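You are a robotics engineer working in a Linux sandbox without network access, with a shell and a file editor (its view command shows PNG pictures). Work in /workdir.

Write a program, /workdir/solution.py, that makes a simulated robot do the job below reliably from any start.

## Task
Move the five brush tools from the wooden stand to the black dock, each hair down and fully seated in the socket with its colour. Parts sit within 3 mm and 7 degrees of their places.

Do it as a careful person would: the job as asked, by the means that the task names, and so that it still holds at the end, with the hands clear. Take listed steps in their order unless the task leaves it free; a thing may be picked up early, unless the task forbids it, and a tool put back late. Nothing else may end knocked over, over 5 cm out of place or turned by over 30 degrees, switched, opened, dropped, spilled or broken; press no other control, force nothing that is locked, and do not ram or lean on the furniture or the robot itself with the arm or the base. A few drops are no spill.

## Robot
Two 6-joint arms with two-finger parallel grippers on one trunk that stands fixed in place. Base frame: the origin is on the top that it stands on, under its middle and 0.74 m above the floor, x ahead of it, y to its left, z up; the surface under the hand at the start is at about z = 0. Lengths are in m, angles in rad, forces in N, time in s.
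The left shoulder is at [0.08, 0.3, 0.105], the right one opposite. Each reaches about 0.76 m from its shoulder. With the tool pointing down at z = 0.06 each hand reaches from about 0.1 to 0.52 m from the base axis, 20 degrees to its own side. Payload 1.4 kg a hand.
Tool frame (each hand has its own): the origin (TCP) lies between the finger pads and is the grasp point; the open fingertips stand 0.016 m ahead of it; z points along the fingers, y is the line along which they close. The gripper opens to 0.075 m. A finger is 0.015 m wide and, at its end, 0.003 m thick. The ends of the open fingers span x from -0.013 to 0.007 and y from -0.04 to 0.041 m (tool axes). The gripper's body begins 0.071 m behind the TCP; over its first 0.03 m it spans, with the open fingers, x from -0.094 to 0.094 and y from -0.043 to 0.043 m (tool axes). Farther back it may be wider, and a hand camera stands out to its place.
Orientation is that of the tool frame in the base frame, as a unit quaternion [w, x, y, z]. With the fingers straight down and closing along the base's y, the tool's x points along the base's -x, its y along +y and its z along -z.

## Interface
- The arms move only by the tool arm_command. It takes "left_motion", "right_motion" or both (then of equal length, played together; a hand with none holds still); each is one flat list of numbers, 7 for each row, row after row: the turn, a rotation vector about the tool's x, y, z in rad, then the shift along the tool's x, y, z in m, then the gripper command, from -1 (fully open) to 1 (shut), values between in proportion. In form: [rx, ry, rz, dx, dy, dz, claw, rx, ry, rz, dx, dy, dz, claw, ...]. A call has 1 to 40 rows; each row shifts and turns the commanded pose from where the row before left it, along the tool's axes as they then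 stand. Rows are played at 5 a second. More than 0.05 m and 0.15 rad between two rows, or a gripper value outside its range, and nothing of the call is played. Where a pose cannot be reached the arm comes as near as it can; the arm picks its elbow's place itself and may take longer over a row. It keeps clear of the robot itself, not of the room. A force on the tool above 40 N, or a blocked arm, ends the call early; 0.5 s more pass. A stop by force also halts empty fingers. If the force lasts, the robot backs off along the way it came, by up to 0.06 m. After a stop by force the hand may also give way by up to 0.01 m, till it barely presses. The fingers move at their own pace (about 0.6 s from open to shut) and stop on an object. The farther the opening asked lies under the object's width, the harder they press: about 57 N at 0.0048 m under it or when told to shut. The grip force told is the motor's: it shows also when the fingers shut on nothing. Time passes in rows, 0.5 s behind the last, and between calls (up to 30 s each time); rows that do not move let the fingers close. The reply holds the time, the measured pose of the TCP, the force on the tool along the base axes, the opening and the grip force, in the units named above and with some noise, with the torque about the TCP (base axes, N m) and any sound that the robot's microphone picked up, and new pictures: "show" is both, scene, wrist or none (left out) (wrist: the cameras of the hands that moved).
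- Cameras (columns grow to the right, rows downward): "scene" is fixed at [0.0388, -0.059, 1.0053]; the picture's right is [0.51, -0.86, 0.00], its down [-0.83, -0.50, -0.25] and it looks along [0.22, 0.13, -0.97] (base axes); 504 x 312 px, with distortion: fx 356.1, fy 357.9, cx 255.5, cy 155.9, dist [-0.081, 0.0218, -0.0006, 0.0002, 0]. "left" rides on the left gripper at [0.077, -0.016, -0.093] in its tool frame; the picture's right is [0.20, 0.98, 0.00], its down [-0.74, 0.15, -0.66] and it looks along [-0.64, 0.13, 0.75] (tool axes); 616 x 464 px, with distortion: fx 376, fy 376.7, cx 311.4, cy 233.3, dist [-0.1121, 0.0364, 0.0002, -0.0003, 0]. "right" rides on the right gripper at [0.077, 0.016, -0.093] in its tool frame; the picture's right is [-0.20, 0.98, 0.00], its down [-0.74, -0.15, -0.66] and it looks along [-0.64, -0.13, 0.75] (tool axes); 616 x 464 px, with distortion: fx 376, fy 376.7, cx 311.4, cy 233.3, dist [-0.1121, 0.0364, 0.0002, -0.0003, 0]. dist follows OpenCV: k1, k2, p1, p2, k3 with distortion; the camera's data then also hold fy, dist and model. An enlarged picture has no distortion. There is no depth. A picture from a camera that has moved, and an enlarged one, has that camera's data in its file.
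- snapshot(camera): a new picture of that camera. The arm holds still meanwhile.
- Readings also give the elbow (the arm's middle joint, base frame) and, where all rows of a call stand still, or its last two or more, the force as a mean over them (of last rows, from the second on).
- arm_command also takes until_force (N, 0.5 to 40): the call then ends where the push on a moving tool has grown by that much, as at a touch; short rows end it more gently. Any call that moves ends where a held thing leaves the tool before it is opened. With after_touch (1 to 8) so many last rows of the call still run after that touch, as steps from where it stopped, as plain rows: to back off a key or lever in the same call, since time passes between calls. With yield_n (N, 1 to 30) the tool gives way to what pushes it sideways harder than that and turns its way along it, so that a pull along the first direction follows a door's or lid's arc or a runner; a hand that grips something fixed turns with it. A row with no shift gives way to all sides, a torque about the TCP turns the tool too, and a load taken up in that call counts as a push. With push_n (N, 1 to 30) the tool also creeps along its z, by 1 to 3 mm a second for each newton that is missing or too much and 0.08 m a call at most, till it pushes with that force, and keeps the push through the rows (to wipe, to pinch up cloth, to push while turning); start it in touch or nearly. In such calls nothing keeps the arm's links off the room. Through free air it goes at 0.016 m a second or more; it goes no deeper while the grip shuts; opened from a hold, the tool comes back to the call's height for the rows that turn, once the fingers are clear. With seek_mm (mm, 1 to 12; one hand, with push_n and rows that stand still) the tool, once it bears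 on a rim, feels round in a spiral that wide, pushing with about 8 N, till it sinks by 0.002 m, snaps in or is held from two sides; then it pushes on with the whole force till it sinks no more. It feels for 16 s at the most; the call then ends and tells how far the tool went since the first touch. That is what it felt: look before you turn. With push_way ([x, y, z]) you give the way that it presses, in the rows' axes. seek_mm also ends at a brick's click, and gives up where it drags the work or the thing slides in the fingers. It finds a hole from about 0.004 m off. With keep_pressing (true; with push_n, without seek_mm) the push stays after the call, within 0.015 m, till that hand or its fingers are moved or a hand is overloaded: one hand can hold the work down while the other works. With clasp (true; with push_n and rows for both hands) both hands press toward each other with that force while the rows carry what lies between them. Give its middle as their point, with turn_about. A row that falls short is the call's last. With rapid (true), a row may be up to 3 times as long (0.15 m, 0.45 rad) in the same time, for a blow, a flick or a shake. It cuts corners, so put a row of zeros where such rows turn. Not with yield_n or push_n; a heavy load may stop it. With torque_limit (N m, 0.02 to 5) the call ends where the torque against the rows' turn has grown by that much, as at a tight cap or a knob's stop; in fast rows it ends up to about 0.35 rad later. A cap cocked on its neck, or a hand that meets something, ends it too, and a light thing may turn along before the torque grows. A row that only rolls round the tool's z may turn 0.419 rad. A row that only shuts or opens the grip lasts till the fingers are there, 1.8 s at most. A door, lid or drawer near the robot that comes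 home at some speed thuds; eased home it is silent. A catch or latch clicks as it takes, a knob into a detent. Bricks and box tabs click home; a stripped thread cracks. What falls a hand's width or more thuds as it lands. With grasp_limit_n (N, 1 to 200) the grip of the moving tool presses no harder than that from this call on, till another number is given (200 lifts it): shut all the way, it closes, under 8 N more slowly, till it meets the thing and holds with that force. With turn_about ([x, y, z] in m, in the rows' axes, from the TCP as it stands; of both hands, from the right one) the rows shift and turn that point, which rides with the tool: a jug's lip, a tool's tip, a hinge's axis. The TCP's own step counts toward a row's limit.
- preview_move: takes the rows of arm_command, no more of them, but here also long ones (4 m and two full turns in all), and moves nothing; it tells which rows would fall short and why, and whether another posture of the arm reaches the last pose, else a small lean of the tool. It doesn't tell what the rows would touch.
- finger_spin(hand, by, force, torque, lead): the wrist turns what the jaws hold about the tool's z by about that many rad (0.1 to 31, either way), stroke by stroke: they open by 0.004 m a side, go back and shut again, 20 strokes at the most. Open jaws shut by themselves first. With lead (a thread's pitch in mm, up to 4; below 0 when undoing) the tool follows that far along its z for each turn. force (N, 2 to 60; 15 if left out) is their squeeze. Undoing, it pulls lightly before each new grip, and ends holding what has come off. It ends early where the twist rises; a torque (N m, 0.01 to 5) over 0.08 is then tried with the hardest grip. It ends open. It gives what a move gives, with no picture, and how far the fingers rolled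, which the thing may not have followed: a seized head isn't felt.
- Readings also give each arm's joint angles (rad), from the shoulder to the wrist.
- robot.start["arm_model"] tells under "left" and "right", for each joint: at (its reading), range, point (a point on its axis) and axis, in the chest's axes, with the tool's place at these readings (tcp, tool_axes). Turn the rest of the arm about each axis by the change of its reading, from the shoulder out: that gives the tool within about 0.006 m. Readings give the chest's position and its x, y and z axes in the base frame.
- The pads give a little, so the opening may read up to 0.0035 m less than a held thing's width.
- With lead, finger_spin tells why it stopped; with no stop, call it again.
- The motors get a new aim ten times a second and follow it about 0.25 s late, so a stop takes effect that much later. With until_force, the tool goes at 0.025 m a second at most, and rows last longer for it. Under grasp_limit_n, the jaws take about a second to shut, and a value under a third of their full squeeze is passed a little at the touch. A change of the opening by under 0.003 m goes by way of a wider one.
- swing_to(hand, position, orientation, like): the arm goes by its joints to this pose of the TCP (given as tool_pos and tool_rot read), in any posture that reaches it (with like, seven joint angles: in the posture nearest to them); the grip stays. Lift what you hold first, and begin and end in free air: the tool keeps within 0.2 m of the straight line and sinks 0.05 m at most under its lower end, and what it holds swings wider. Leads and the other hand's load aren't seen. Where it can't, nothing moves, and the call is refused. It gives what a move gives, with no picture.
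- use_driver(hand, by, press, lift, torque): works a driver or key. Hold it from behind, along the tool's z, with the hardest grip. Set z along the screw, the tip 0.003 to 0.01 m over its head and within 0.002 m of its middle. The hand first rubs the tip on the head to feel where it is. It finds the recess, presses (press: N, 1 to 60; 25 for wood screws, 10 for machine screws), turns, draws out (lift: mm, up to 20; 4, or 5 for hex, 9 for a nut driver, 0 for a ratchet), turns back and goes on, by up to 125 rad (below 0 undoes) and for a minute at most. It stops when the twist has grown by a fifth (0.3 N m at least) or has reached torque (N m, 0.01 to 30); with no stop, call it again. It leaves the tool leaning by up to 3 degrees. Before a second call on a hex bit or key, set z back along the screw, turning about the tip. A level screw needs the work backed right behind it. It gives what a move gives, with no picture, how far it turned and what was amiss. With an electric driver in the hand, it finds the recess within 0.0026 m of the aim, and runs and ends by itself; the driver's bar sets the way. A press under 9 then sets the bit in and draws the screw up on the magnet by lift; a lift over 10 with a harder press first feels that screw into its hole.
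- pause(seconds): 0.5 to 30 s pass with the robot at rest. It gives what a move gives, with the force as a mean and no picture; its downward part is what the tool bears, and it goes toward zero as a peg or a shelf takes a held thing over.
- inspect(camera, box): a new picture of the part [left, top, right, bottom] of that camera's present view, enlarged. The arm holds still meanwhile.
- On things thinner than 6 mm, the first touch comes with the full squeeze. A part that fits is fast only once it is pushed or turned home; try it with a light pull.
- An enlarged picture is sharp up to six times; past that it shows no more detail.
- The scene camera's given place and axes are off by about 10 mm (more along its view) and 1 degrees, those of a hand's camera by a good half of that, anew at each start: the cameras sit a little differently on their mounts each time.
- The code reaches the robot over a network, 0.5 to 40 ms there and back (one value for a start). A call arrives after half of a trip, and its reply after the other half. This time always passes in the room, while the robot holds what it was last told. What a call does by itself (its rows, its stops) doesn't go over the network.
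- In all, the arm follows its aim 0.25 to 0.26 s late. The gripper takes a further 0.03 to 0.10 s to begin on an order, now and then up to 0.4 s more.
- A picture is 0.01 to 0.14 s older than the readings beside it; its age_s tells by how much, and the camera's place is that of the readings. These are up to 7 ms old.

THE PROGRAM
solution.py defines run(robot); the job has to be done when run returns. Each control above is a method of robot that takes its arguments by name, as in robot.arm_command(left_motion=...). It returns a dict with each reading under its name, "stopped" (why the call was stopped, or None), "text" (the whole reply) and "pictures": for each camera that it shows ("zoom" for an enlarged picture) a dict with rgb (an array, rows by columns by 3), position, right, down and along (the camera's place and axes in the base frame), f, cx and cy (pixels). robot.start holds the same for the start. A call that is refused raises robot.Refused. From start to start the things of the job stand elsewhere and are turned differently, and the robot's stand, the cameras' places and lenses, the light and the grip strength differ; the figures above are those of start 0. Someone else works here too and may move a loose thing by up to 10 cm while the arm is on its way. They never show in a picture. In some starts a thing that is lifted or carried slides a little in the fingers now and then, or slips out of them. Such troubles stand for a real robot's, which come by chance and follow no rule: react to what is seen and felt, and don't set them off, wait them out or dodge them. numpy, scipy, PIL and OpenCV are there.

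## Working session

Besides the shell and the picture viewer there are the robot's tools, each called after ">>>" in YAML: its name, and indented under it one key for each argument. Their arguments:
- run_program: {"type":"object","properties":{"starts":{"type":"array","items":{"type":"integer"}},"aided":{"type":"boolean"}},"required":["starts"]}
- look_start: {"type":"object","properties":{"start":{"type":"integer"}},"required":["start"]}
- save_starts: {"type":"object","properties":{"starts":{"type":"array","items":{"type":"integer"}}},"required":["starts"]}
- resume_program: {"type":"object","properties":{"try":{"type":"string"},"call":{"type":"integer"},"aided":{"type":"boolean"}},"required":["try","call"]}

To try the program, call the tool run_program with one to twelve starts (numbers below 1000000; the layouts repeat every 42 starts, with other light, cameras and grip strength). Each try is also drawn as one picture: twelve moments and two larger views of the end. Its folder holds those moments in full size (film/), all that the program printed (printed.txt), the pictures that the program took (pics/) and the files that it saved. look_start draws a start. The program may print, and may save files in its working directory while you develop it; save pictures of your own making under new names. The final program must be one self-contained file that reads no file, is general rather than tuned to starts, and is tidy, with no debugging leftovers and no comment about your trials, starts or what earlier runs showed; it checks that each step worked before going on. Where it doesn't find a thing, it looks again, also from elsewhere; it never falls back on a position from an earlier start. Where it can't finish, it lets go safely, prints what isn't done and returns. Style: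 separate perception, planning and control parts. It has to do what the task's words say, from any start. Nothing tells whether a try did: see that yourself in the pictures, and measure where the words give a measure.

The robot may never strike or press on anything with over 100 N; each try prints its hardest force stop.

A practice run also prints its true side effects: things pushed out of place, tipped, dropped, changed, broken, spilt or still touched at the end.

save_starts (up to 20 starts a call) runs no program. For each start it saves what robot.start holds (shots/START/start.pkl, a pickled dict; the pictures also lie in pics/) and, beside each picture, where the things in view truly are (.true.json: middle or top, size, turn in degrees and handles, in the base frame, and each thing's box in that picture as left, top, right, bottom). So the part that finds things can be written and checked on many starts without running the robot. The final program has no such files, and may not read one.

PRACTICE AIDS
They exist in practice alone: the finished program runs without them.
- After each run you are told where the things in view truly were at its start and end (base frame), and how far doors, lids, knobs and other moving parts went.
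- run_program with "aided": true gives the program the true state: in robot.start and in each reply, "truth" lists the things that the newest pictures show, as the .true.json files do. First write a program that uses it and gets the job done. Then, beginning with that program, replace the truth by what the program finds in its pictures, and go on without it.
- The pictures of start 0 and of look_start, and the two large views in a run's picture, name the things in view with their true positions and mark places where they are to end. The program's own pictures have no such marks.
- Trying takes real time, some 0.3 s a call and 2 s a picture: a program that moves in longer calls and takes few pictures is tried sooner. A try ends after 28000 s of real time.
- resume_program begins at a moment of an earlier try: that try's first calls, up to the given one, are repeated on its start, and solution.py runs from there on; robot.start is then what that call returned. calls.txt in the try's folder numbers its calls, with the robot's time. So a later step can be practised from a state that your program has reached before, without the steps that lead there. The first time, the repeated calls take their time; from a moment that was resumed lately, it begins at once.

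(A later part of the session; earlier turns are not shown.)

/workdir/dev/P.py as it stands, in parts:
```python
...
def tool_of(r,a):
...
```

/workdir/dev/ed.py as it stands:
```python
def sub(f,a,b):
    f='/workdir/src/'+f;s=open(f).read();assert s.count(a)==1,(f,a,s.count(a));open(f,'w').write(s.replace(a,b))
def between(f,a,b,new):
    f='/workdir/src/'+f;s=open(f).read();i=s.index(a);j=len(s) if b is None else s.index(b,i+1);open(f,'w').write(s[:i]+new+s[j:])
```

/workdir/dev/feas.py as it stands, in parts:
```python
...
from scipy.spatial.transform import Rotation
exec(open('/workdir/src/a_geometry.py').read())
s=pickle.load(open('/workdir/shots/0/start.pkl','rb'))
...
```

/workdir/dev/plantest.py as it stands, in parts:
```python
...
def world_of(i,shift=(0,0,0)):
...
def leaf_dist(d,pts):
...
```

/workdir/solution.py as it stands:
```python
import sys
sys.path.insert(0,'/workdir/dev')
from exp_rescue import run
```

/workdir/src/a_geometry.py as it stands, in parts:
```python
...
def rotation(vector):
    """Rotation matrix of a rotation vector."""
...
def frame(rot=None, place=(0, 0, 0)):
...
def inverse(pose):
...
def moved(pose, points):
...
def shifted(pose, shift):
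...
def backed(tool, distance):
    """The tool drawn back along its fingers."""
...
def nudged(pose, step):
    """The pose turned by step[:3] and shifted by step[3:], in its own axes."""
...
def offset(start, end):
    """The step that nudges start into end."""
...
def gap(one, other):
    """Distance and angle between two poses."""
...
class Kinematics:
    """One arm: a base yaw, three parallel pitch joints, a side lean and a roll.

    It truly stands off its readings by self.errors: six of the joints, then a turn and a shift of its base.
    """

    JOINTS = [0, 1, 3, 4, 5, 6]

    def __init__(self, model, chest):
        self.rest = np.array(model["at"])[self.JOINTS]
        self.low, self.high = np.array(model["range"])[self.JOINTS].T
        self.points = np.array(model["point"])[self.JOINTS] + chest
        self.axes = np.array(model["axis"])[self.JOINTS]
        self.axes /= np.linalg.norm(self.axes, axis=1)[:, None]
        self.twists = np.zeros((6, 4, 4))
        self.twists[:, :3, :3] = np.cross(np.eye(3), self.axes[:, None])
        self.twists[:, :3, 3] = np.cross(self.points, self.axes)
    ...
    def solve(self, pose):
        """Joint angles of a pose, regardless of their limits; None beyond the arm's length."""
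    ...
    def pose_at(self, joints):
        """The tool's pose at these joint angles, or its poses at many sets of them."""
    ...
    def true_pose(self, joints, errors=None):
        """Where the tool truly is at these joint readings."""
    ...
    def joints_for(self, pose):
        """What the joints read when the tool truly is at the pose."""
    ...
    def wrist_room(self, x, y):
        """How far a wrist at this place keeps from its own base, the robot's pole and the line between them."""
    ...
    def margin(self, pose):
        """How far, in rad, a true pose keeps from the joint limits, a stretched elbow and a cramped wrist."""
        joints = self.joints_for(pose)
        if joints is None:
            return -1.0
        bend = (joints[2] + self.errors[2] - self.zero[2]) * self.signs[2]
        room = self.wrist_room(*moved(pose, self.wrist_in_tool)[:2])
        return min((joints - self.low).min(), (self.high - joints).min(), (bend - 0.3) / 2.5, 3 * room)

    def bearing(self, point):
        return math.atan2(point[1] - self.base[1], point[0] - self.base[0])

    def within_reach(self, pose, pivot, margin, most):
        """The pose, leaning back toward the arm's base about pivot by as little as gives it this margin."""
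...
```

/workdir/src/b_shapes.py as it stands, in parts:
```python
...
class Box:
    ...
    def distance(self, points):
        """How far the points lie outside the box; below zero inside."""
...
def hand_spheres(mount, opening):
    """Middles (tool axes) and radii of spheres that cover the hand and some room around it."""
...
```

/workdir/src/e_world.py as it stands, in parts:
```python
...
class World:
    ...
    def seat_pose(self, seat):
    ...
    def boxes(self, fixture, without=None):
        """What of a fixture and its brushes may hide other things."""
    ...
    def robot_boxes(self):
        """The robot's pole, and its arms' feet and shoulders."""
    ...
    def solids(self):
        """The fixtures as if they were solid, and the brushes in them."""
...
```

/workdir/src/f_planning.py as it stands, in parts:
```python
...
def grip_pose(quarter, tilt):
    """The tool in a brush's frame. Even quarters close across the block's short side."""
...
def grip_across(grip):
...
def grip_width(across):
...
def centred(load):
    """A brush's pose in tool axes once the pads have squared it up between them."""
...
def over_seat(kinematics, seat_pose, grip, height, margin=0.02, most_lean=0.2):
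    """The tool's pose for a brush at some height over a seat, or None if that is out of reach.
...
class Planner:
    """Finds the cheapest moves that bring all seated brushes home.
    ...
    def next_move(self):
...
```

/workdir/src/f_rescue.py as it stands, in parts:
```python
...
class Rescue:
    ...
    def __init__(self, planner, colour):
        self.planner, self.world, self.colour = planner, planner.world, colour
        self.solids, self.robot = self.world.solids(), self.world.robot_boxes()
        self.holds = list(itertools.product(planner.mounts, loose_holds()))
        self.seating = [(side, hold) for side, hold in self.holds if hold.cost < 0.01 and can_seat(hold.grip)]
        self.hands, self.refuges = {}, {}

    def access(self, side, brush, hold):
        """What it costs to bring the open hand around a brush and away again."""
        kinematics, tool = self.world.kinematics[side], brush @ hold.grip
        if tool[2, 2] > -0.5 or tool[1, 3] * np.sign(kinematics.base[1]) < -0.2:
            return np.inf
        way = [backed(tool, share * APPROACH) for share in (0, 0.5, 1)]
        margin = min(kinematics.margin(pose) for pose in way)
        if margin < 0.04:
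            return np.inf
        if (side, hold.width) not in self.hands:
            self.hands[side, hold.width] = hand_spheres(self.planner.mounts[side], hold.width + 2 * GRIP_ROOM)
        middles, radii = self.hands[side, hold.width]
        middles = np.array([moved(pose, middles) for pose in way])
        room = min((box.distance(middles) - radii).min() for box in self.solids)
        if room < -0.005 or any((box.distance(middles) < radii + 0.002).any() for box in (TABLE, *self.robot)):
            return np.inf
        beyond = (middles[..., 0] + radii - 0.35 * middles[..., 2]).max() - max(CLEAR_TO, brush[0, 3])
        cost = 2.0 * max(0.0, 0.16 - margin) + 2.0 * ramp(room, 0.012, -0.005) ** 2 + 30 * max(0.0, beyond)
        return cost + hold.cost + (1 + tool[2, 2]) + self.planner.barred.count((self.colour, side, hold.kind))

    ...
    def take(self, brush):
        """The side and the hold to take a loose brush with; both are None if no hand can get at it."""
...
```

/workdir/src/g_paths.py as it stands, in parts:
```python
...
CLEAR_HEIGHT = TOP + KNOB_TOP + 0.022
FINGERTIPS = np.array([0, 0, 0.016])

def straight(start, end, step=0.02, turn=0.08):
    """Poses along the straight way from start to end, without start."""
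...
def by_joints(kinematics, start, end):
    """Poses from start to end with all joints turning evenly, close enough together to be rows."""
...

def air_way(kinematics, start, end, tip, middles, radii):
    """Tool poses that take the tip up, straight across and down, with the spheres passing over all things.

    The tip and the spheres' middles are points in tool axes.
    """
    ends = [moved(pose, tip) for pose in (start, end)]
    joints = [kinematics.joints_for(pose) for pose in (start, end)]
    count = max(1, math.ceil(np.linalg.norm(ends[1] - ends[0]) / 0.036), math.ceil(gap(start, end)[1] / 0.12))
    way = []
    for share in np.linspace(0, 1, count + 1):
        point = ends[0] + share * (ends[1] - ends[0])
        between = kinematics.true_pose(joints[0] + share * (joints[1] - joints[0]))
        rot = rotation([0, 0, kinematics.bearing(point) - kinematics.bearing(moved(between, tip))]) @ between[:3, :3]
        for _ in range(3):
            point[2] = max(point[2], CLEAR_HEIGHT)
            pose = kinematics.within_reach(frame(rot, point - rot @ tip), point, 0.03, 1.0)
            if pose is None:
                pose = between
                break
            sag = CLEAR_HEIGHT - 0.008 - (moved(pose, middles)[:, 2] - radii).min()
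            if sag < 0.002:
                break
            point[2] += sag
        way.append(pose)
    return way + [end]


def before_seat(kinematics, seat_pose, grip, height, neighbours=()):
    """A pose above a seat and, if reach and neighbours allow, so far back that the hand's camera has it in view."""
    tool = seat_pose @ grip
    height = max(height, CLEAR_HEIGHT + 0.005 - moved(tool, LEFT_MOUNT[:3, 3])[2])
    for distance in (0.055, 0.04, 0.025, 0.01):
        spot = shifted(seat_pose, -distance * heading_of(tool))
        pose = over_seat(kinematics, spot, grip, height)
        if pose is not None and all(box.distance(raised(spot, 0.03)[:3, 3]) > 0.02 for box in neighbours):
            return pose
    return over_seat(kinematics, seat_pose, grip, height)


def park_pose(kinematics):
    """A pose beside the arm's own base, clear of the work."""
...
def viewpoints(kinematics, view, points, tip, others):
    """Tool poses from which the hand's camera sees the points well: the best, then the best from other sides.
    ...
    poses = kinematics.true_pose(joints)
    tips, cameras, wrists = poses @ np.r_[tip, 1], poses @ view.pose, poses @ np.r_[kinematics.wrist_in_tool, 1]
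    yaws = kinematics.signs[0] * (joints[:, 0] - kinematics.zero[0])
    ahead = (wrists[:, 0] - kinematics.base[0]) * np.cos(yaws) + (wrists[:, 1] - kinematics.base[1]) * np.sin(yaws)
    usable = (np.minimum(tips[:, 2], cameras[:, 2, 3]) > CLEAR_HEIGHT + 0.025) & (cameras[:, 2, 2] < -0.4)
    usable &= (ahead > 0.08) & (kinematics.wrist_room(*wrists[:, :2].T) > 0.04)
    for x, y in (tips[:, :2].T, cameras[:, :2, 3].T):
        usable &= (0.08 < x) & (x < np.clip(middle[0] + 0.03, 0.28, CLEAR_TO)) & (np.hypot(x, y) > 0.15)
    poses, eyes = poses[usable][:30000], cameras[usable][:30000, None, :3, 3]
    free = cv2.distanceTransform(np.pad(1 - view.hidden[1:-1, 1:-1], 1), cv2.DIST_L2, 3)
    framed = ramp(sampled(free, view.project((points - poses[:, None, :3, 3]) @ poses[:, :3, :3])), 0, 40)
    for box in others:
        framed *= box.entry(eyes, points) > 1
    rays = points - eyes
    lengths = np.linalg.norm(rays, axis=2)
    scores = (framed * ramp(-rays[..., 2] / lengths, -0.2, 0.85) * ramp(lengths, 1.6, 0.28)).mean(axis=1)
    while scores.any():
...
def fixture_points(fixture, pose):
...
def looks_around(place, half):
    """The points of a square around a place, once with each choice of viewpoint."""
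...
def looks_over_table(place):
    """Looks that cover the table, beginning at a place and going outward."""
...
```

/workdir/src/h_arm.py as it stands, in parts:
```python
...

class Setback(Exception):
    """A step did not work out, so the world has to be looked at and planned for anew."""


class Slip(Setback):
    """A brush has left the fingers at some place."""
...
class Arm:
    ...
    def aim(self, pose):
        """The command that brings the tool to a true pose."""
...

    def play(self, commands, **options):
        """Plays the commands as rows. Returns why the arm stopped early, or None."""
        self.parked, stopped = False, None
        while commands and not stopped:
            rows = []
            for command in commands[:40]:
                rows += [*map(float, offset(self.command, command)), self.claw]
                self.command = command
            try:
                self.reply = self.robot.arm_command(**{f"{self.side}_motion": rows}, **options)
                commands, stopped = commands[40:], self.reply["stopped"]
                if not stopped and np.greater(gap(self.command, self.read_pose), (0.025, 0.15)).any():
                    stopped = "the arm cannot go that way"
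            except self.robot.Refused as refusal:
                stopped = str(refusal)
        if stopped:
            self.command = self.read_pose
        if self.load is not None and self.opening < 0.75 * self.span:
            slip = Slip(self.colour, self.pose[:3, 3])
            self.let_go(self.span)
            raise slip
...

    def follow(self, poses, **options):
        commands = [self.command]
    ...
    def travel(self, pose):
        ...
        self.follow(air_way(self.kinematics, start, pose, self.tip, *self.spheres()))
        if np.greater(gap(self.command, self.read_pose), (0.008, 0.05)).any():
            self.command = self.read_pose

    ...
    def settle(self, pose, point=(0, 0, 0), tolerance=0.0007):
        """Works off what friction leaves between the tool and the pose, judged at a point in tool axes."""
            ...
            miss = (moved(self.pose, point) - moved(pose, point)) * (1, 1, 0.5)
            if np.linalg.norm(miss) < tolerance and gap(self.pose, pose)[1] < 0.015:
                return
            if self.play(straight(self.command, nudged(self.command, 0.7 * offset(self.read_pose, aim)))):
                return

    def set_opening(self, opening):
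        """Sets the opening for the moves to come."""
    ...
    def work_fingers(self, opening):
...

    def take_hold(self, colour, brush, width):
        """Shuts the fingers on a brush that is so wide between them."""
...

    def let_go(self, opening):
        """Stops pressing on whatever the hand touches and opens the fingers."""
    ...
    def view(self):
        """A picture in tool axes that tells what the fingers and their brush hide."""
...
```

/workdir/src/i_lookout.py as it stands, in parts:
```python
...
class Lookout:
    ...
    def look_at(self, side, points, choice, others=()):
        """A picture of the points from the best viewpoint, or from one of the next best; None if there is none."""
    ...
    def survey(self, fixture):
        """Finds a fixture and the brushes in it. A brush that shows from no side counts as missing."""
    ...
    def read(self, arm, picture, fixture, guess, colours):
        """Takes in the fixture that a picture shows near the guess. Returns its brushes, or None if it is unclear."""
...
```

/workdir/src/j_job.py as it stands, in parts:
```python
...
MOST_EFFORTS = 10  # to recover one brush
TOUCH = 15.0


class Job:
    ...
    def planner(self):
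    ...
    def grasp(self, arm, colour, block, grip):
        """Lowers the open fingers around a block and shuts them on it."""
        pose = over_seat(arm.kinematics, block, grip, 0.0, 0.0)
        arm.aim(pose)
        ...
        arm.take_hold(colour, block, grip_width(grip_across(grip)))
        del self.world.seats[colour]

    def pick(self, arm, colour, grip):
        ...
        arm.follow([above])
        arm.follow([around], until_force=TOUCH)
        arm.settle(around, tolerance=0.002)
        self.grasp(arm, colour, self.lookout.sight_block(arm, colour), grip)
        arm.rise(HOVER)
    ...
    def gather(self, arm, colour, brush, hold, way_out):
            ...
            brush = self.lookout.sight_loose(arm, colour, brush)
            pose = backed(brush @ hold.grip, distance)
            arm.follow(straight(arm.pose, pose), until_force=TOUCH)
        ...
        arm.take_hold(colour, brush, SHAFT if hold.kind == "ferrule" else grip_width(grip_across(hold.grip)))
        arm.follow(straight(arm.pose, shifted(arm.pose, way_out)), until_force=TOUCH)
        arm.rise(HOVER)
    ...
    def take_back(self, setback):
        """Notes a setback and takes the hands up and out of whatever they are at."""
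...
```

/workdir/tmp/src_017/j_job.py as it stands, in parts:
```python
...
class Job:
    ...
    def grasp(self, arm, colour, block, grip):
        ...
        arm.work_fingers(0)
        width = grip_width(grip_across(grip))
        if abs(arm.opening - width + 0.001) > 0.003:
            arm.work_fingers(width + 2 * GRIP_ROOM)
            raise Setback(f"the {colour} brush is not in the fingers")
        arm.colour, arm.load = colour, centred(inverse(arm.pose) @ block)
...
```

```bash
cd /workdir/dev; python - <<'E'
from ed import *
sub('a_geometry.py','''    def bearing(self, point):''','''    def lean_motor(self, pose):
        """Where the motor of the side lean is: it stands out from the wrist, away from the arm's base."""
        wrist = moved(pose, self.wrist_in_tool)
        out = np.cross(pose[:3, 2], rotation([0, 0, self.bearing(wrist)])[:, 1])
        return wrist + 0.045 * out / np.linalg.norm(out)

    def bearing(self, point):''')
between('g_paths.py','''        for _ in range(3):
            point[2] = max''','''        way.append(pose)''','''        point[2] = max(point[2], CLEAR_HEIGHT)
        for _ in range(4):
            pose = kinematics.within_reach(frame(rot, point - rot @ tip), point, 0.03, 1.0)
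            if pose is None:
                pose = between
                break
            spheres = moved(pose, middles)
            sag = max(0.0, CLEAR_HEIGHT - 0.008 - (spheres[:, 2] - radii).min())
            crowding = max(0.0, SHOULDER_ROOM - math.dist(spheres[0, :2], kinematics.base[:2]))
            if max(sag, crowding) < 0.002:
                break
            point = point + rotation([0, 0, kinematics.bearing(point)]) @ (crowding, 0, sag)
''')
sub('g_paths.py','''FINGERTIPS = np''','''SHOULDER_ROOM = 0.06  # for the hand's camera, from the arm's upright axis
FINGERTIPS = np''')
sub('g_paths.py',"are points in tool axes.\n","are points in tool axes; the first sphere is the camera.\n")
sub('g_paths.py','''    poses, eyes = poses[usable][:30000]''','''    if not usable.any():
        return
    poses, eyes = poses[usable][:30000]''')
between('h_arm.py','''    def play(self''','''    def follow(self''','''    def send(self, commands, **options):
        """Plays up to 40 commands as rows. Returns why the arm stopped early, or None."""
        rows = []
        for command in commands:
            rows += [*map(float, offset(self.command, command)), self.claw]
            self.command = command
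        try:
            self.reply = self.robot.arm_command(**{f"{self.side}_motion": rows}, **options)
        except self.robot.Refused as refusal:
            return str(refusal)
        return self.reply["stopped"] or ("the arm cannot go that way" if "out of reach" in self.reply["text"] else None)

    def lags(self, distance, angle):
        return np.greater(gap(self.command, self.read_pose), (distance, angle)).any()

    def play(self, commands, **options):
        """Plays the commands, and eases off if something holds the arm up. Returns why it stopped early, or None."""
        self.parked, stopped = False, None
        while commands and not stopped:
            stopped, commands = self.send(commands[:40], **options), commands[40:]
            if not stopped and self.lags(0.02, 0.13):
                self.send(straight(self.command, self.read_pose)[:40])
                stopped = "the arm is held up"
        if stopped:
            self.command = self.read_pose
        if self.load is not None and self.opening < 0.75 * self.span:
            slip = Slip(self.colour, self.pose[:3, 3])
            self.let_go(self.span)
            raise slip
        return stopped

''')
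sub('h_arm.py',"        if np.greater(gap(self.command, self.read_pose), (0.008, 0.05)).any():\n","        if self.lags(0.008, 0.05):\n")
sub('h_arm.py','''            if np.linalg.norm(miss) < tolerance and gap(self.pose, pose)[1] < 0.015:
                return
''','''            if np.linalg.norm(miss) < tolerance and gap(self.pose, pose)[1] < 0.015 or self.lags(0.011, 0.08):
                return
''')
sub('h_arm.py','''    def set_opening(self''','''    def approach(self, pose, tolerance):
        """Goes gently straight to the pose and makes sure that it has got there."""
        self.aim(pose)
        self.play([self.aim(step) for step in straight(self.pose, pose)], until_force=TOUCH)
        if gap(self.pose, pose)[0] < 0.012:
            self.settle(pose, tolerance=tolerance)
        if gap(self.pose, pose)[0] > 0.006:
            self.play(straight(self.command, self.read_pose))
            raise Setback("something is in the hand's way")

    def set_opening(self''')
sub('h_arm.py','''class Setback(Exception):''','''TOUCH = 15.0  # the force at which a gentle move ends


class Setback(Exception):''')
sub('j_job.py','''TOUCH = 15.0
''','')
E
sed -n 1,12p ../src/h_arm.py; grep -n "def straight" -A8 ../src/g_paths.py
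```

```text
# ---------------------------------------------------------------- control: one arm

TOUCH = 15.0  # the force at which a gentle move ends


class Setback(Exception):
    """A step did not work out, so the world has to be looked at and planned for anew."""


class Slip(Setback):
    """A brush has left the fingers at some place."""

8:def straight(start, end, step=0.02, turn=0.08):
9-    """Poses along the straight way from start to end, without start."""
10-    distance, angle = gap(start, end)
11-    count = max(1, math.ceil(distance / step), math.ceil(angle / turn))
12-    change = offset(start, end)
13-    return [nudged(start, change * (index + 1) / count) for index in range(count)]
14-
15-
16-def by_joints(kinematics, start, end):
```

```bash
cd /workdir/dev; python - <<'E'
from ed import *
between('h_arm.py','''    def approach(self''','''    def set_opening(self''','''    def approach(self, pose, tolerance):
        """Goes gently straight to the pose and makes sure that it has got there."""
        self.aim(pose)
        if not self.play([self.aim(step) for step in straight(self.pose, pose)], until_force=TOUCH):
            self.settle(pose, tolerance=tolerance)
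        if self.lags(0.007, 0.05):
            self.play(straight(self.command, self.read_pose))
        if gap(self.pose, pose)[0] > 0.006:
            raise Setback("something is in the hand's way")

''')
between('h_arm.py','''    def take_hold(self''','''    def let_go(self''','''    def take_hold(self, colour, brush, least, most):
        """Shuts the fingers on a brush that should be at least and at most so wide between them."""
        self.work_fingers(0)
        if not least - 0.004 < self.opening < most + 0.002:
            self.work_fingers(max(most, self.opening) + 2 * GRIP_ROOM)
            raise Setback(f"the {colour} brush is not in the fingers")
        load = inverse(self.pose) @ brush
        self.colour, self.load, self.span = colour, centred(load) if least > SHAFT else load, self.opening

''')
between('j_job.py','''        pose = over_seat(arm.kinematics, block, grip, 0.0, 0.0)''','''        del self.world.seats''','''        width = grip_width(grip_across(grip))
        arm.approach(over_seat(arm.kinematics, block, grip, 0.0, 0.0), 0.001)
        arm.take_hold(colour, block, width, width)
''')
sub('j_job.py','''        arm.follow([around], until_force=TOUCH)
        arm.settle(around, tolerance=0.002)
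''','''        arm.approach(around, 0.002)
''')
between('j_job.py','''            pose = backed(brush @ hold.grip, distance)''','''        arm.follow(straight(arm.pose, shifted(arm.pose, way_out))''','''            arm.approach(backed(brush @ hold.grip, distance), 0.0015)
        arm.take_hold(colour, brush, SHAFT if hold.kind == "ferrule" else grip_width(grip_across(hold.grip)), hold.width)
''')
sub('f_rescue.py','''        middles = np.array([moved(pose, middles) for pose in way])
        room = min((box.distance(middles) - radii).min() for box in self.solids)
        if room < -0.005 or any((box.distance(middles) < radii + 0.002).any() for box in (TABLE, *self.robot)):
''','''        middles = np.array([[*moved(pose, middles), kinematics.lean_motor(pose)] for pose in way])
        radii = np.append(radii, 0.05)
        room = min((box.distance(middles) - radii).min() for box in self.solids)
        if room < -0.005 or any((box.distance(middles) < radii).any() for box in (TABLE, *self.robot)):
''')
sub('f_rescue.py','''        self.solids, self.robot = self.world.solids(), self.world.robot_boxes()
''','''        self.solids, self.robot = self.world.solids(), self.world.robot_boxes()
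        self.solids += [Box(None, (0.06, 0.06, 0.04), place) for other, place in self.world.last_seen.items() if other != colour]
''')
E
grep -n "last_seen" ../src/*.py
```

```text
../src/e_world.py:26:        self.last_seen = {}  # places of brushes that are in no seat
../src/f_rescue.py:42:        self.solids += [Box(None, (0.06, 0.06, 0.04), place) for other, place in self.world.last_seen.items() if other != colour]
../src/i_lookout.py:146:        looks = looks_over_table(world.last_seen.get(colour, world.pose("stand")[:3, 3]))
../src/i_lookout.py:152:                    world.last_seen[colour] = pose[:3, 3]
../src/j_job.py:116:        self.world.last_seen[arm.colour] = brush[:3, 3]
../src/j_job.py:135:        fallen = [colour for colour in lost if colour in self.world.last_seen and self.efforts[colour] < MOST_EFFORTS / 2]
../src/j_job.py:158:            self.world.last_seen[setback.colour] = setback.place
```

```bash
cd /workdir/dev; cat > exp_drop.py <<'E'
"""Practice only: lets brushes go along the carry path and photographs where they land."""
import dbg,P
from P import *
dbg.SAVE=False
def work(robot):
    job=P.Job(robot);L=job.lookout;w=job.world;out=[]
    for f in('stand','dock'): L.survey(f)
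    rng=np.random.default_rng(int(abs(w.state[24])*1e5))
    for k in range(5):
        try:
            m=job.planner().next_move()
            if m is None: break
            arm=L.take(m.side);job.pick(arm,m.colour,m.grip)
            end=before_seat(arm.kinematics,w.seat_pose(m.target),inverse(arm.load),HOVER+0.004,w.boxes(m.target.fixture))
            start,arm.correction=arm.pose,np.eye(4);way=air_way(arm.kinematics,start,end,arm.tip,*arm.spheres())
            near=[i for i,p in enumerate(way) if min(b.distance(np.r_[moved(p,arm.tip)[:2],0.05]) for b in w.solids()[:2])<0.01] or [0]
            n=rng.choice(near)+1
            arm.follow(way[:n]);tip=moved(arm.pose,arm.tip);arm.colour=arm.load=None;arm.work_fingers(0.05);arm.play([arm.command]*5)
            oth=w.boxes('stand')+w.boxes('dock');looks=looks_over_table(tip)[:9];seen=None
            while looks:
                pts,c=looks.pop(0);side='left' if pts[:,1].mean()>0 else 'right';a=job.arms[side];p=L.look_at(side,pts,c,oth)
                if p is None: continue
                r=dbg.REC[-1][2];tr=[t for t in r.get('truth',[]) if t['name'].startswith(m.colour)]
                out.append(dict(colour=m.colour,tip=tip,data=r['pictures'][side],tool=a.pose,mount=a.mount,op=a.opening,truth=tr,all=r.get('truth'),seats=dict(w.seats),state=w.state.copy(),n=dbg.CUR['n'],close=seen is not None))
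                if tr and seen is None: seen=tr[0];looks=looks_around(np.array(seen['centre'])+rng.normal(size=3)*(0.015,0.015,0.005),0.04)
            print(m.colour[0],seen and (seen['centre'],seen['tilt']),end=' ')
        except P.Setback as e: print(e);job.take_back(e)
    pickle.dump(out,open('drops.pkl','wb'))
def run(robot):
    P.run=work;dbg.run(robot)
E
python - <<'E'
from ed import *
sub('f_rescue.py',"for other, place in self.world.last_seen.items() if other != colour]","for other, place in self.world.last_seen.items()\n                        if other != colour and other not in self.world.seats]")
E
printf "import sys\nsys.path.insert(0,'/workdir/dev')\nfrom exp_drop import run\n" > ../solution.py; python -c "import P"
```

```text
(no output)
```

>>> run_program:
  starts: [19,21,22,24,25,26,28,29]
  aided: true

```text
start 19: the program ran to its end; ended at 137 s after 57 calls; force stops 1, the hardest at 51 N; side effects: none; picture: runs/025_start19/film.png
truly, at the start (base frame, m): yellow brush tool middle [0.187, 0.181, 0.071], turned -28.0 degrees; blue brush tool middle [0.181, 0.052, 0.071], turned -113.0 degrees; red brush tool middle [0.221, 0.114, 0.071], turned 17.0 degrees; white brush tool middle [0.147, 0.119, 0.071], turned -83.0 degrees; green brush tool middle [0.255, 0.047, 0.071], turned -3.0 degrees; leaflet middle [0.515, -0.18, 0.133], turned -92.0 degrees; drying stand middle [0.193, 0.1, 0.041], turned -63.0 degrees
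truly, at the end (base frame, m): yellow brush tool middle [0.181, 0.119, 0.1], turned -64.0 degrees; blue brush tool middle [0.182, 0.052, 0.071], turned -94.0 degrees; red brush tool middle [0.223, 0.115, 0.071], turned 19.0 degrees; white brush tool middle [0.144, 0.118, 0.071], turned -88.0 degrees; green brush tool middle [0.255, 0.047, 0.071], turned -3.0 degrees; drying stand middle [0.193, 0.1, 0.041], turned -63.0 degrees; leaflet middle [0.515, -0.18, 0.133], turned -92.0 degrees
y ([0.172, 0.12, 0.103], 70) stopped in row 24 (right hand): the force on the tool passed its limit at 51 N (the readings are from after the stop) (hand on the robot's body); the commanded pose is now the measured one
Trying again: stopped in row 24 (right hand): the force on the tool passed its limit at 51 N (the readings are from after the stop) (hand on the robot's body); the commanded pose is now the measured one
a pose is out of reach
Trying again: a pose is out of reach
the stand is not where it was
Trying again: the stand is not where it was
the blue brush has slipped out of the fingers
Trying again: the blue brush has slipped out of the fingers
real 138 s setbacks 4

start 21: the program ran to its end; ended at 302 s after 123 calls; force stops 0; side effects: none; picture: runs/025_start21/film.png
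truly, at the start (base frame, m): yellow brush tool middle [0.299, 0.191, 0.071], turned -80.0 degrees; blue brush tool middle [0.193, 0.117, 0.071], turned -165.0 degrees; red brush tool middle [0.267, 0.123, 0.071], turned -35.0 degrees; white brush tool middle [0.225, 0.184, 0.071], turned -135.0 degrees; green brush tool middle [0.235, 0.055, 0.071], turned -55.0 degrees; drying stand middle [0.238, 0.137, 0.041], turned -115.0 degrees; leaflet middle [0.61, -0.173, 0.133], turned -73.0 degrees
truly, at the end (base frame, m): yellow brush tool middle [0.345, 0.169, 0.048], turned 55.0 degrees; blue brush tool middle [0.325, -0.293, 0.088], turned 13.0 degrees; red brush tool middle [0.325, -0.002, 0.017], turned 95.0 degrees; white brush tool middle [0.227, 0.209, 0.092], turned -111.0 degrees; green brush tool middle [0.079, -0.201, 0.018], turned -96.0 degrees; drying stand middle [0.238, 0.137, 0.041], turned -115.0 degrees; leaflet middle [0.61, -0.173, 0.133], turned -73.0 degrees
y ([0.345, 0.169, 0.048], 157) r ([0.325, -0.002, 0.017], 90) w ([0.227, 0.209, 0.092], 56) g ([0.079, -0.201, 0.018], 90) b ([0.325, -0.293, 0.088], 48) real 260 s setbacks 0

start 22: the program ran to its end; ended at 197 s after 91 calls; force stops 0; side effects: none; picture: runs/025_start22/film.png
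truly, at the start (base frame, m): yellow brush tool middle [0.376, 0.252, 0.071], turned -78.0 degrees; blue brush tool middle [0.273, 0.174, 0.071], turned -163.0 degrees; red brush tool middle [0.347, 0.184, 0.071], turned -33.0 degrees; white brush tool middle [0.303, 0.243, 0.071], turned -133.0 degrees; green brush tool middle [0.317, 0.115, 0.071], turned -53.0 degrees; drying stand middle [0.317, 0.196, 0.041], turned -113.0 degrees; leaflet middle [0.558, -0.161, 0.133], turned -93.0 degrees
truly, at the end (base frame, m): yellow brush tool middle [0.317, 0.036, 0.014], turned 132.0 degrees; blue brush tool middle [0.272, 0.174, 0.071], turned -163.0 degrees; red brush tool middle [0.348, 0.185, 0.071], turned -31.0 degrees; white brush tool middle [0.209, 0.228, 0.018], turned -121.0 degrees; green brush tool middle [0.325, 0.128, 0.088], turned -37.0 degrees; drying stand middle [0.317, 0.196, 0.041], turned -113.0 degrees; leaflet middle [0.558, -0.161, 0.133], turned -93.0 degrees
y ([0.317, 0.036, 0.014], 90) g ([0.324, 0.129, 0.088], 54) w ([0.209, 0.228, 0.018], 90) something is in the hand's way
Trying again: something is in the hand's way
the stand is not where it was
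Trying again: the stand is not where it was
real 180 s setbacks 2

start 24: the program ran to its end; ended at 253 s after 122 calls; force stops 0; side effects: none; picture: runs/025_start24/film.png
truly, at the start (base frame, m): yellow brush tool middle [0.37, 0.278, 0.071], turned -44.0 degrees; blue brush tool middle [0.327, 0.156, 0.071], turned -129.0 degrees; red brush tool middle [0.383, 0.205, 0.071], turned 1.0 degrees; white brush tool middle [0.314, 0.23, 0.071], turned -99.0 degrees; green brush tool middle [0.397, 0.131, 0.071], turned -19.0 degrees; drying stand middle [0.352, 0.199, 0.041], turned -79.0 degrees; leaflet middle [0.648, -0.044, 0.133], turned -87.0 degrees
truly, at the end (base frame, m): yellow brush tool middle [0.325, -0.074, 0.071], turned -90.0 degrees; blue brush tool middle [0.271, -0.116, 0.014], turned -148.0 degrees; red brush tool middle [0.491, -0.164, 0.048], turned -173.0 degrees; white brush tool middle [0.172, 0.277, 0.014], turned -115.0 degrees; green brush tool middle [0.426, 0.131, 0.094], turned 54.0 degrees; drying stand middle [0.352, 0.199, 0.041], turned -79.0 degrees; leaflet middle [0.648, -0.044, 0.133], turned -87.0 degrees
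b ([0.271, -0.116, 0.014], 90) g ([0.426, 0.131, 0.094], 58) y ([0.325, -0.074, 0.071], 0) w ([0.172, 0.277, 0.014], 90) r ([0.491, -0.164, 0.048], 157) real 208 s setbacks 0

start 25: the program ran to its end; ended at 161 s after 64 calls; force stops 0; side effects: none; picture: runs/025_start25/film.png
truly, at the start (base frame, m): yellow brush tool middle [0.398, 0.177, 0.071], turned -65.0 degrees; blue brush tool middle [0.316, 0.078, 0.071], turned -150.0 degrees; red brush tool middle [0.385, 0.103, 0.071], turned -20.0 degrees; white brush tool middle [0.329, 0.151, 0.071], turned -120.0 degrees; green brush tool middle [0.372, 0.029, 0.071], turned -40.0 degrees; drying stand middle [0.354, 0.109, 0.041], turned -100.0 degrees; leaflet middle [0.607, -0.105, 0.133], turned -75.0 degrees
truly, at the end (base frame, m): yellow brush tool middle [0.346, 0.047, 0.1], turned 43.0 degrees; blue brush tool middle [0.315, 0.076, 0.071], turned -153.0 degrees; red brush tool middle [0.386, 0.105, 0.071], turned -23.0 degrees; white brush tool middle [0.274, -0.017, 0.084], turned 80.0 degrees; green brush tool middle [0.373, 0.029, 0.071], turned -39.0 degrees; drying stand middle [0.354, 0.109, 0.041], turned -100.0 degrees; leaflet middle [0.607, -0.105, 0.133], turned -75.0 degrees
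w ([0.274, -0.017, 0.084], 85) y ([0.339, 0.076, 0.145], 132) the red brush is not where it was
Trying again: the red brush is not where it was
the stand is not where it was
Trying again: the stand is not where it was
the stand is not where it was
Trying again: the stand is not where it was
real 151 s setbacks 3

start 26: the program ran to its end; ended at 218 s after 99 calls; force stops 0; side effects: none; picture: runs/025_start26/film.png
truly, at the start (base frame, m): yellow brush tool middle [0.249, 0.142, 0.071], turned -66.0 degrees; blue brush tool middle [0.165, 0.044, 0.071], turned -151.0 degrees; red brush tool middle [0.235, 0.068, 0.071], turned -21.0 degrees; white brush tool middle [0.179, 0.118, 0.071], turned -121.0 degrees; green brush tool middle [0.22, -0.005, 0.071], turned -41.0 degrees; leaflet middle [0.551, -0.144, 0.133], turned -70.0 degrees; drying stand middle [0.203, 0.075, 0.041], turned -101.0 degrees
truly, at the end (base frame, m): yellow brush tool middle [0.207, -0.238, 0.014], turned -86.0 degrees; blue brush tool middle [-0.05, -0.199, 0.018], turned 46.0 degrees; red brush tool middle [0.235, 0.069, 0.071], turned 55.0 degrees; white brush tool middle [0.119, -0.24, 0.018], turned -87.0 degrees; green brush tool middle [0.222, -0.004, 0.071], turned -32.0 degrees; drying stand middle [0.203, 0.075, 0.041], turned -101.0 degrees; leaflet middle [0.551, -0.144, 0.133], turned -70.0 degrees
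y ([0.147, -0.213, 0.048], 157) r ([0.235, 0.069, 0.071], 0) w ([0.119, -0.24, 0.018], 90) a pose is out of reach
Trying again: a pose is out of reach
b ([-0.05, -0.199, 0.018], 90) real 194 s setbacks 2

start 28: the program ran to its end; ended at 273 s after 116 calls; force stops 0; side effects: none; picture: runs/025_start28/film.png
truly, at the start (base frame, m): yellow brush tool middle [0.363, 0.231, 0.071], turned -46.0 degrees; blue brush tool middle [0.317, 0.11, 0.071], turned -131.0 degrees; red brush tool middle [0.375, 0.157, 0.071], turned -1.0 degrees; white brush tool middle [0.305, 0.184, 0.071], turned -101.0 degrees; green brush tool middle [0.386, 0.083, 0.071], turned -21.0 degrees; drying stand middle [0.343, 0.152, 0.041], turned -81.0 degrees; leaflet middle [0.647, -0.172, 0.133], turned -95.0 degrees
truly, at the end (base frame, m): yellow brush tool middle [0.406, 0.419, 0.018], turned 41.0 degrees; blue brush tool middle [0.273, -0.364, 0.014], turned 29.0 degrees; red brush tool middle [0.618, 0.111, 0.018], turned 18.0 degrees; white brush tool middle [0.284, 0.201, 0.096], turned 146.0 degrees; green brush tool middle [0.335, -0.09, 0.091], turned -58.0 degrees; drying stand middle [0.343, 0.152, 0.041], turned -81.0 degrees; leaflet middle [0.647, -0.172, 0.133], turned -95.0 degrees
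y ([0.406, 0.419, 0.018], 90) g ([0.335, -0.09, 0.091], 52) w ([0.284, 0.201, 0.096], 90) r ([0.618, 0.111, 0.018], 90) b ([0.273, -0.364, 0.014], 90) real 236 s setbacks 0

start 29: the program ran to its end; ended at 260 s after 119 calls; force stops 0; side effects: none; picture: runs/025_start29/film.png
truly, at the start (base frame, m): yellow brush tool middle [0.392, 0.233, 0.071], turned -63.0 degrees; blue brush tool middle [0.313, 0.131, 0.071], turned -148.0 degrees; red brush tool middle [0.382, 0.159, 0.071], turned -18.0 degrees; white brush tool middle [0.324, 0.205, 0.071], turned -118.0 degrees; green brush tool middle [0.371, 0.085, 0.071], turned -38.0 degrees; drying stand middle [0.35, 0.163, 0.041], turned -98.0 degrees; leaflet middle [0.571, -0.028, 0.133], turned -92.0 degrees
truly, at the end (base frame, m): yellow brush tool middle [0.362, -0.218, 0.018], turned -143.0 degrees; blue brush tool middle [0.07, -0.568, 0.018], turned 24.0 degrees; red brush tool middle [0.459, -0.085, 0.014], turned -165.0 degrees; white brush tool middle [0.135, 0.279, 0.014], turned 32.0 degrees; green brush tool middle [0.445, -0.158, 0.018], turned -95.0 degrees; leaflet middle [0.571, -0.028, 0.133], turned -92.0 degrees; drying stand middle [0.35, 0.163, 0.041], turned -98.0 degrees
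y ([0.362, -0.218, 0.018], 90) g ([0.445, -0.158, 0.018], 90) b ([0.07, -0.568, 0.018], 90) w ([0.135, 0.279, 0.014], 90) r ([0.459, -0.085, 0.014], 90) real 226 s setbacks 0
```

```bash
cd /workdir/dev; grep -n -B7 -A12 "51 N" ../runs/025_start19/dbg.txt | cut -c1-180 | head -32; cat > t24.py <<'E'
from P import *
np.set_printoptions(precision=3)
run,n=sys.argv[1],int(sys.argv[2])
R=pickle.load(open(f'/workdir/runs/{run}/rec.pkl','rb'));st=R[0][2]
K={a:Kinematics(st['arm_model'][a],np.array(st['chest position'])) for a in MOUNTS}
name,k,r=R[n];a='left' if 'left_motion' in k else 'right';rows=np.array(k[a+'_motion']).reshape(-1,7)
prev=[x for x in R[:n] if x[0]!='snapshot'][-1][2];C=tool_of(prev,a)
for i,row in enumerate(rows):
    C=nudged(C,row[:6])
    if i%2 or i==len(rows)-1: print(i+1,'tcp',C[:3,3],'cam',moved(C,MOUNTS[a][:3,3]),'wrist',moved(C,K[a].wrist_in_tool),K[a].solve(C).round(2))
C=tool_of(r,a);print('end tcp',C[:3,3],'cam',moved(C,MOUNTS[a][:3,3]),'wrist',moved(C,K[a].wrist_in_tool),r[a+'_wrist_force'])
E
```

```text
69-[29 69] LOOK_AT left 1
70-[30 72]     play l 13 z 0.2645 lag [-0.3 -0.1  0.1 -0.3 -0.2 -0.1] [1.1, -0.7, -0.3] 0.075 
71-[31 72] LOOK_AT left 2
72-[33 82]     play l 42 z 0.2432 lag [ 0.2 -0.1 -0.5  0.7  0.6 -0.2] [-0.8, -0.4, 0.6] 0.075 
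73-[34 82] MOVE ('white', 'right', 1, 30, 'dock', 4)
74-[36 94]     play l 45 z 0.2498 lag [-0.3  0.2  0.2 -0.7  0.3 -0.2] [-0.3, -0.8, 0.2] 0.075 
75-[36 94] PICK white
76:[37 99] STOPPED stopped in row 24 (right hand): the force on the tool passed its limit at 51 N (the readings are from after the stop) (hand on the robot's body); the commanded p
77-[37 99]     play r 31 z 0.1805 lag [0. 0. 0. 0. 0. 0.] [9.1, -6.7, 9.9] 0.048 
78:[37 99] SETBACK in follow : stopped in row 24 (right hand): the force on the tool passed its limit at 51 N (the readings are from after the stop) (hand on the robot's body); the
79-[37 99] TAKE_BACK
80-[37 99] MOVE ('white', 'right', 1, 30, 'dock', 4)
81-[37 99] PICK white
82-[37 99] SETBACK in aim : a pose is out of reach
83-[37 99] TAKE_BACK
84-[37 99] MOVE ('white', 'right', 0, 20, 'dock', 0)
85-[37 99] PICK white
86-[38 106]     play r 16 z 0.1607 lag [ 0.2  0.1  0.8 -1.5  2.1 -3.2] [-1.4, -0.3, -0.7] 0.04 
87-[38 106] SIGHT_BLOCK white
88-[38 106] SIGHT stand
89-[39 106]   fixture 0.66 214 [-0.1 -0.5  0.   5.4  3.1 -1.9]
90-[39 106]   block white 0.73 36 [  0.   -0.  -12.2  -0.3  -1.3   0.1]
```

```bash
cd /workdir/dev; python t24.py 025_start19 37; ls ../runs/025_start19/film
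```

```text
2 tcp [ 0.195 -0.385  0.24 ] cam [ 0.129 -0.297  0.294] wrist [ 0.171 -0.368  0.41 ] [-0.55 -0.51  1.72  1.5   1.64  0.23]
4 tcp [ 0.196 -0.328  0.229] cam [ 0.112 -0.255  0.279] wrist [ 0.162 -0.317  0.397] [-0.16 -0.63  1.83  1.5   1.71  0.42]
6 tcp [ 0.173 -0.296  0.221] cam [ 0.073 -0.239  0.262] wrist [ 0.121 -0.292  0.385] [ 0.13 -0.8   1.92  1.5   1.77  0.53]
8 tcp [ 0.167 -0.268  0.216] cam [ 0.059 -0.232  0.259] wrist [ 0.117 -0.277  0.38 ] [ 0.38 -0.81  1.95  1.5   1.78  0.59]
10 tcp [ 0.164 -0.24   0.212] cam [ 0.052 -0.222  0.26 ] wrist [ 0.124 -0.256  0.379] [ 0.61 -0.75  1.94  1.5   1.78  0.65]
12 tcp [ 0.161 -0.209  0.208] cam [ 0.051 -0.204  0.262] wrist [ 0.132 -0.225  0.377] [ 0.81 -0.65  1.92  1.5   1.8   0.72]
14 tcp [ 0.155 -0.145  0.201] cam [ 0.048 -0.148  0.261] wrist [ 0.138 -0.148  0.372] [ 1.1  -0.39  1.81  1.49  1.86  0.89]
16 tcp [ 0.147 -0.078  0.191] cam [ 0.039 -0.082  0.248] wrist [ 0.125 -0.082  0.362] [ 1.28 -0.19  1.72  1.43  1.92  1.06]
18 tcp [ 0.142 -0.034  0.182] cam [ 0.031 -0.039  0.232] wrist [ 0.111 -0.053  0.35 ] [ 1.37 -0.12  1.72  1.3   1.97  1.18]
20 tcp [ 0.138 -0.013  0.176] cam [ 0.024 -0.025  0.219] wrist [ 0.098 -0.062  0.336] [ 1.41 -0.22  1.87  1.08  2.01  1.25]
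22 tcp [0.136 0.011 0.166] cam [ 0.02  -0.007  0.199] wrist [ 0.086 -0.073  0.307] [ 1.46 -0.34  2.1   0.74  2.06  1.3 ]
24 tcp [0.141 0.034 0.173] cam [0.024 0.02  0.207] wrist [ 0.088 -0.05   0.313] [ 1.46 -0.24  2.    0.76  2.08  1.34]
26 tcp [0.156 0.056 0.18 ] cam [0.041 0.058 0.223] wrist [0.108 0.011 0.339] [1.42 0.07 1.58 1.12 2.06 1.37]
28 tcp [0.171 0.068 0.176] cam [0.06  0.087 0.223] wrist [0.133 0.064 0.344] [1.37 0.39 1.15 1.49 2.04 1.4 ]
30 tcp [0.125 0.092 0.167] cam [0.012 0.104 0.211] wrist [0.083 0.083 0.333] [1.51 0.44 1.12 1.49 2.07 1.48]
31 tcp [0.125 0.092 0.167] cam [0.012 0.104 0.211] wrist [0.083 0.083 0.333] [1.51 0.44 1.12 1.49 2.07 1.48]
end tcp [0.134 0.006 0.174] cam [ 0.018 -0.017  0.206] wrist [ 0.085 -0.086  0.312] [9.1, -6.7, 9.9]
00_0s.png
01_16s.png
02_24s.png
03_39s.png
04_50s.png
05_58s.png
06_72s.png
07_81s.png
08_99s.png
09_112s.png
10_120s.png
11_137s.png
```

```bash
cd /workdir/dev; python - <<'E'
from ed import *
between('g_paths.py','''def air_way(''','''def before_seat(''','''def evasion(kinematics, pose, middles, radii):
    """The shift that takes the hand's spheres over all things, and away from the robot's pole and its own shoulder."""
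    x, y, z = moved(pose, middles).T
    up = (CLEAR_HEIGHT - 0.008 + radii - z).max()
    ahead = (POLE_ROOM - 0.4 * np.abs(y) + radii - x).max()
    out = SHOULDER_ROOM - math.dist((x[0], y[0]), kinematics.base[:2])
    return np.maximum((ahead, 0, up), 0) + max(out, 0) * rotation([0, 0, kinematics.bearing(pose[:3, 3])])[:, 0]


def air_way(kinematics, start, end, tip, middles, radii):
    """Tool poses that take the tip up, straight across and down, as far as that keeps the spheres clear.

    The tip and the spheres' middles are points in tool axes; the first sphere is the camera.
    """
    ends = [moved(pose, tip) for pose in (start, end)]
    joints = [kinematics.joints_for(pose) for pose in (start, end)]
    count = max(1, math.ceil(np.linalg.norm(ends[1] - ends[0]) / 0.036), math.ceil(gap(start, end)[1] / 0.12))
    way = []
    for share in np.linspace(0, 1, count + 1):
        point = ends[0] + share * (ends[1] - ends[0])
        between = kinematics.true_pose(joints[0] + share * (joints[1] - joints[0]))
        rot = rotation([0, 0, kinematics.bearing(point) - kinematics.bearing(moved(between, tip))]) @ between[:3, :3]
        point[2] = max(point[2], CLEAR_HEIGHT)
        point += evasion(kinematics, frame(rot, point - rot @ tip), middles, radii)
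        for _ in range(4):
            pose = kinematics.within_reach(frame(rot, point - rot @ tip), point, 0.03, 1.0)
            if pose is None:
                pose = between
                break
            shift = evasion(kinematics, pose, middles, radii)
            if np.linalg.norm(shift) < 0.002:
                break
            point += shift
        way.append(pose)
    return way + [end]


''')
sub('g_paths.py','SHOULDER_ROOM = 0.06','POLE_ROOM = 0.05\nSHOULDER_ROOM = 0.06')
between('a_geometry.py','''        """How far, in rad, a true pose keeps''','''    def lean_motor''','''        """How far, in rad, a true pose keeps from the joint limits, a stretched elbow and the robot's body."""
        joints = self.joints_for(pose)
        if joints is None:
            return -1.0
        bend = (joints[2] + self.errors[2] - self.zero[2]) * self.signs[2]
        wrist, camera = moved(pose, (self.wrist_in_tool, self.CAMERA))[:, :2]
        room = min(self.wrist_room(*wrist), np.hypot(*camera) - 0.07)
        return min((joints - self.low).min(), (self.high - joints).min(), (bend - 0.3) / 2.5, 3 * room)

''')
sub('a_geometry.py','''    JOINTS = [0, 1, 3, 4, 5, 6]
''','''    JOINTS = [0, 1, 3, 4, 5, 6]
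    CAMERA = (0.077, 0, -0.093)
''')
E
cat > waytest.py <<'E'
"""Offline: all travels of the nominal job plus looks, checked for reach and clearance."""
from plantest import *
from multiprocessing import Pool
class Rob:
    start=s;Refused=KeyError
def one(i):
    w,d=world_of(i);arms={a:Arm(Rob,a) for a in MOUNTS};rng=np.random.default_rng(i);bad=[];stats=[]
    at={a:park_pose(w.kinematics[a]) for a in MOUNTS}
    def go(a,end,load=None,tag=''):
        k=w.kinematics[a];mid,r=hand_spheres(MOUNTS[a],0.05);tip=FINGERTIPS if load is None else moved(load,(0,0,-BRUSH_DROP))
        if end is None: bad.append(tag+' none');return
        way=air_way(k,at[a],end,tip,mid,r);m=min(k.margin(p) for p in way)
        if m<-0.01: bad.append(tag+' reach %.2f'%m)
        else:
            cm=[k.pose_at(k.joints_for(p)) for p in [at[a]]+way];C=[c for p,q in zip(cm,cm[1:]) for c in by_joints(k,p,q)]
            S=np.array([moved(k.true_pose(k.solve(c)),mid) for c in C]);W=np.array([moved(c,k.wrist_in_tool) for c in C])
            pole=(np.hypot(S[...,0],S[...,1])-r).min();sh=np.hypot(S[:,0,0]-k.base[0],S[:,0,1]-k.base[1]).min()
            oth=(np.hypot(S[...,0]-k.base[0],S[...,1]+k.base[1])-r).min();sol=min((b.distance(S[2:-4])-r).min() for b in w.solids()) if len(S)>7 else 1
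            leaf=(leaf_dist(d,S.reshape(-1,3))-np.tile(r,len(S))).min()
            stats.append((pole,sh,k.wrist_room(W[:,0],W[:,1]).min(),oth,sol,leaf,-len(C)))
            if pole<0.035 or sh<0.04 or leaf<0.0: bad.append(tag+' pole %.3f sh %.3f leaf %.3f'%(pole,sh,leaf))
        at[a]=end
    def look(pts,c,tag):
        a='left' if pts[:,1].mean()>0 else 'right';p=next(itertools.islice(viewpoints(w.kinematics[a],arms[a].view(),pts,FINGERTIPS,()),c,None),None)
        o=OTHER[a];go(o,park_pose(w.kinematics[o]),tag='park')
        if p is not None: go(a,p,tag=tag)
    for f in('stand','dock'): look(fixture_points(f,w.pose(f)),rng.integers(2),f)
    for _ in range(15):
        m=Planner(w,MOUNTS,[]).next_move()
        if m is None: break
        k=w.kinematics[m.side];o=OTHER[m.side];go(o,park_pose(w.kinematics[o]),tag='park');src=w.seat_pose(w.seats[m.colour])
        go(m.side,before_seat(k,src,m.grip,0.06),tag='pick');at[m.side]=over_seat(k,src,m.grip,HOVER,0.0);del w.seats[m.colour]
        go(m.side,before_seat(k,w.seat_pose(m.target),m.grip,HOVER+0.004,w.boxes(m.target.fixture)),inverse(m.grip),'place');w.seats[m.colour]=m.target
        at[m.side]=over_seat(k,w.seat_pose(m.target),m.grip,0.03,0.0)
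        if len(sys.argv)>3: look(*looks_around((*rng.normal((0.28,-0.05),(0.11,0.17)),0.02),0.04)[rng.integers(3)],'look')
    return i,all(map(w.is_home,COLOURS)),_,np.min(stats,axis=0),bad
if __name__=='__main__':
    np.set_printoptions(precision=3)
    R=Pool(2).map(one,range(int(sys.argv[1]),int(sys.argv[2])),1)
    for r in R:
        if r[4] or not r[1]: print(*r)
    print('moves',np.mean([r[2] for r in R]),'min',np.min([r[3] for r in R],axis=0))
E
export OMP_NUM_THREADS=1 OPENBLAS_NUM_THREADS=1; time python waytest.py 0 42 look
```

```text
moves 5.571428571428571 min [  0.045   0.049   0.008   0.085   0.014   0.044 -50.   ]
real	4m21.860s
user	8m29.403s
sys	0m6.354s
```

```bash
cd /workdir/dev; python - <<'E'
s=open('waytest.py').read()
s=s.replace("    for f in('stand','dock'): look(","""    if 'random' in sys.argv:
        pl=Planner(w,MOUNTS,[]);ok=np.argwhere(np.isfinite(pl.costs[:10]))
        for si,gi in ok[rng.integers(len(ok),size=25)]:
            a,q,t=pl.grips[gi];g=grip_pose(q,t);k=w.kinematics[a];sp=w.seat_pose(pl.seats[si])
            if rng.random()<.4: go(a,park_pose(k),tag='park')
            held=rng.random()<.5
            go(a,before_seat(k,sp,g,HOVER+.004 if held else 0.06),inverse(g) if held else None,'%s s%d q%d t%d'%(a,si,q,np.degrees(t)));at[a]=over_seat(k,sp,g,HOVER,0.0)
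        return i,True,0,np.min(stats,axis=0),bad
    for f in('stand','dock'): look(""")
open('waytest.py','w').write(s)
E
export OMP_NUM_THREADS=1 OPENBLAS_NUM_THREADS=1; time python waytest.py 0 42 random
```

```text
15 True 0 [  0.096   0.04    0.008   0.197   0.023   0.202 -42.   ] ['left s4 q1 t50 pole 0.162 sh 0.040 leaf 0.256', 'left s4 q1 t50 pole 0.175 sh 0.040 leaf 0.327']
moves 0.0 min [  0.037   0.04    0.008   0.1     0.02    0.063 -49.   ]
real	0m39.831s
user	1m17.873s
sys	0m0.060s
```

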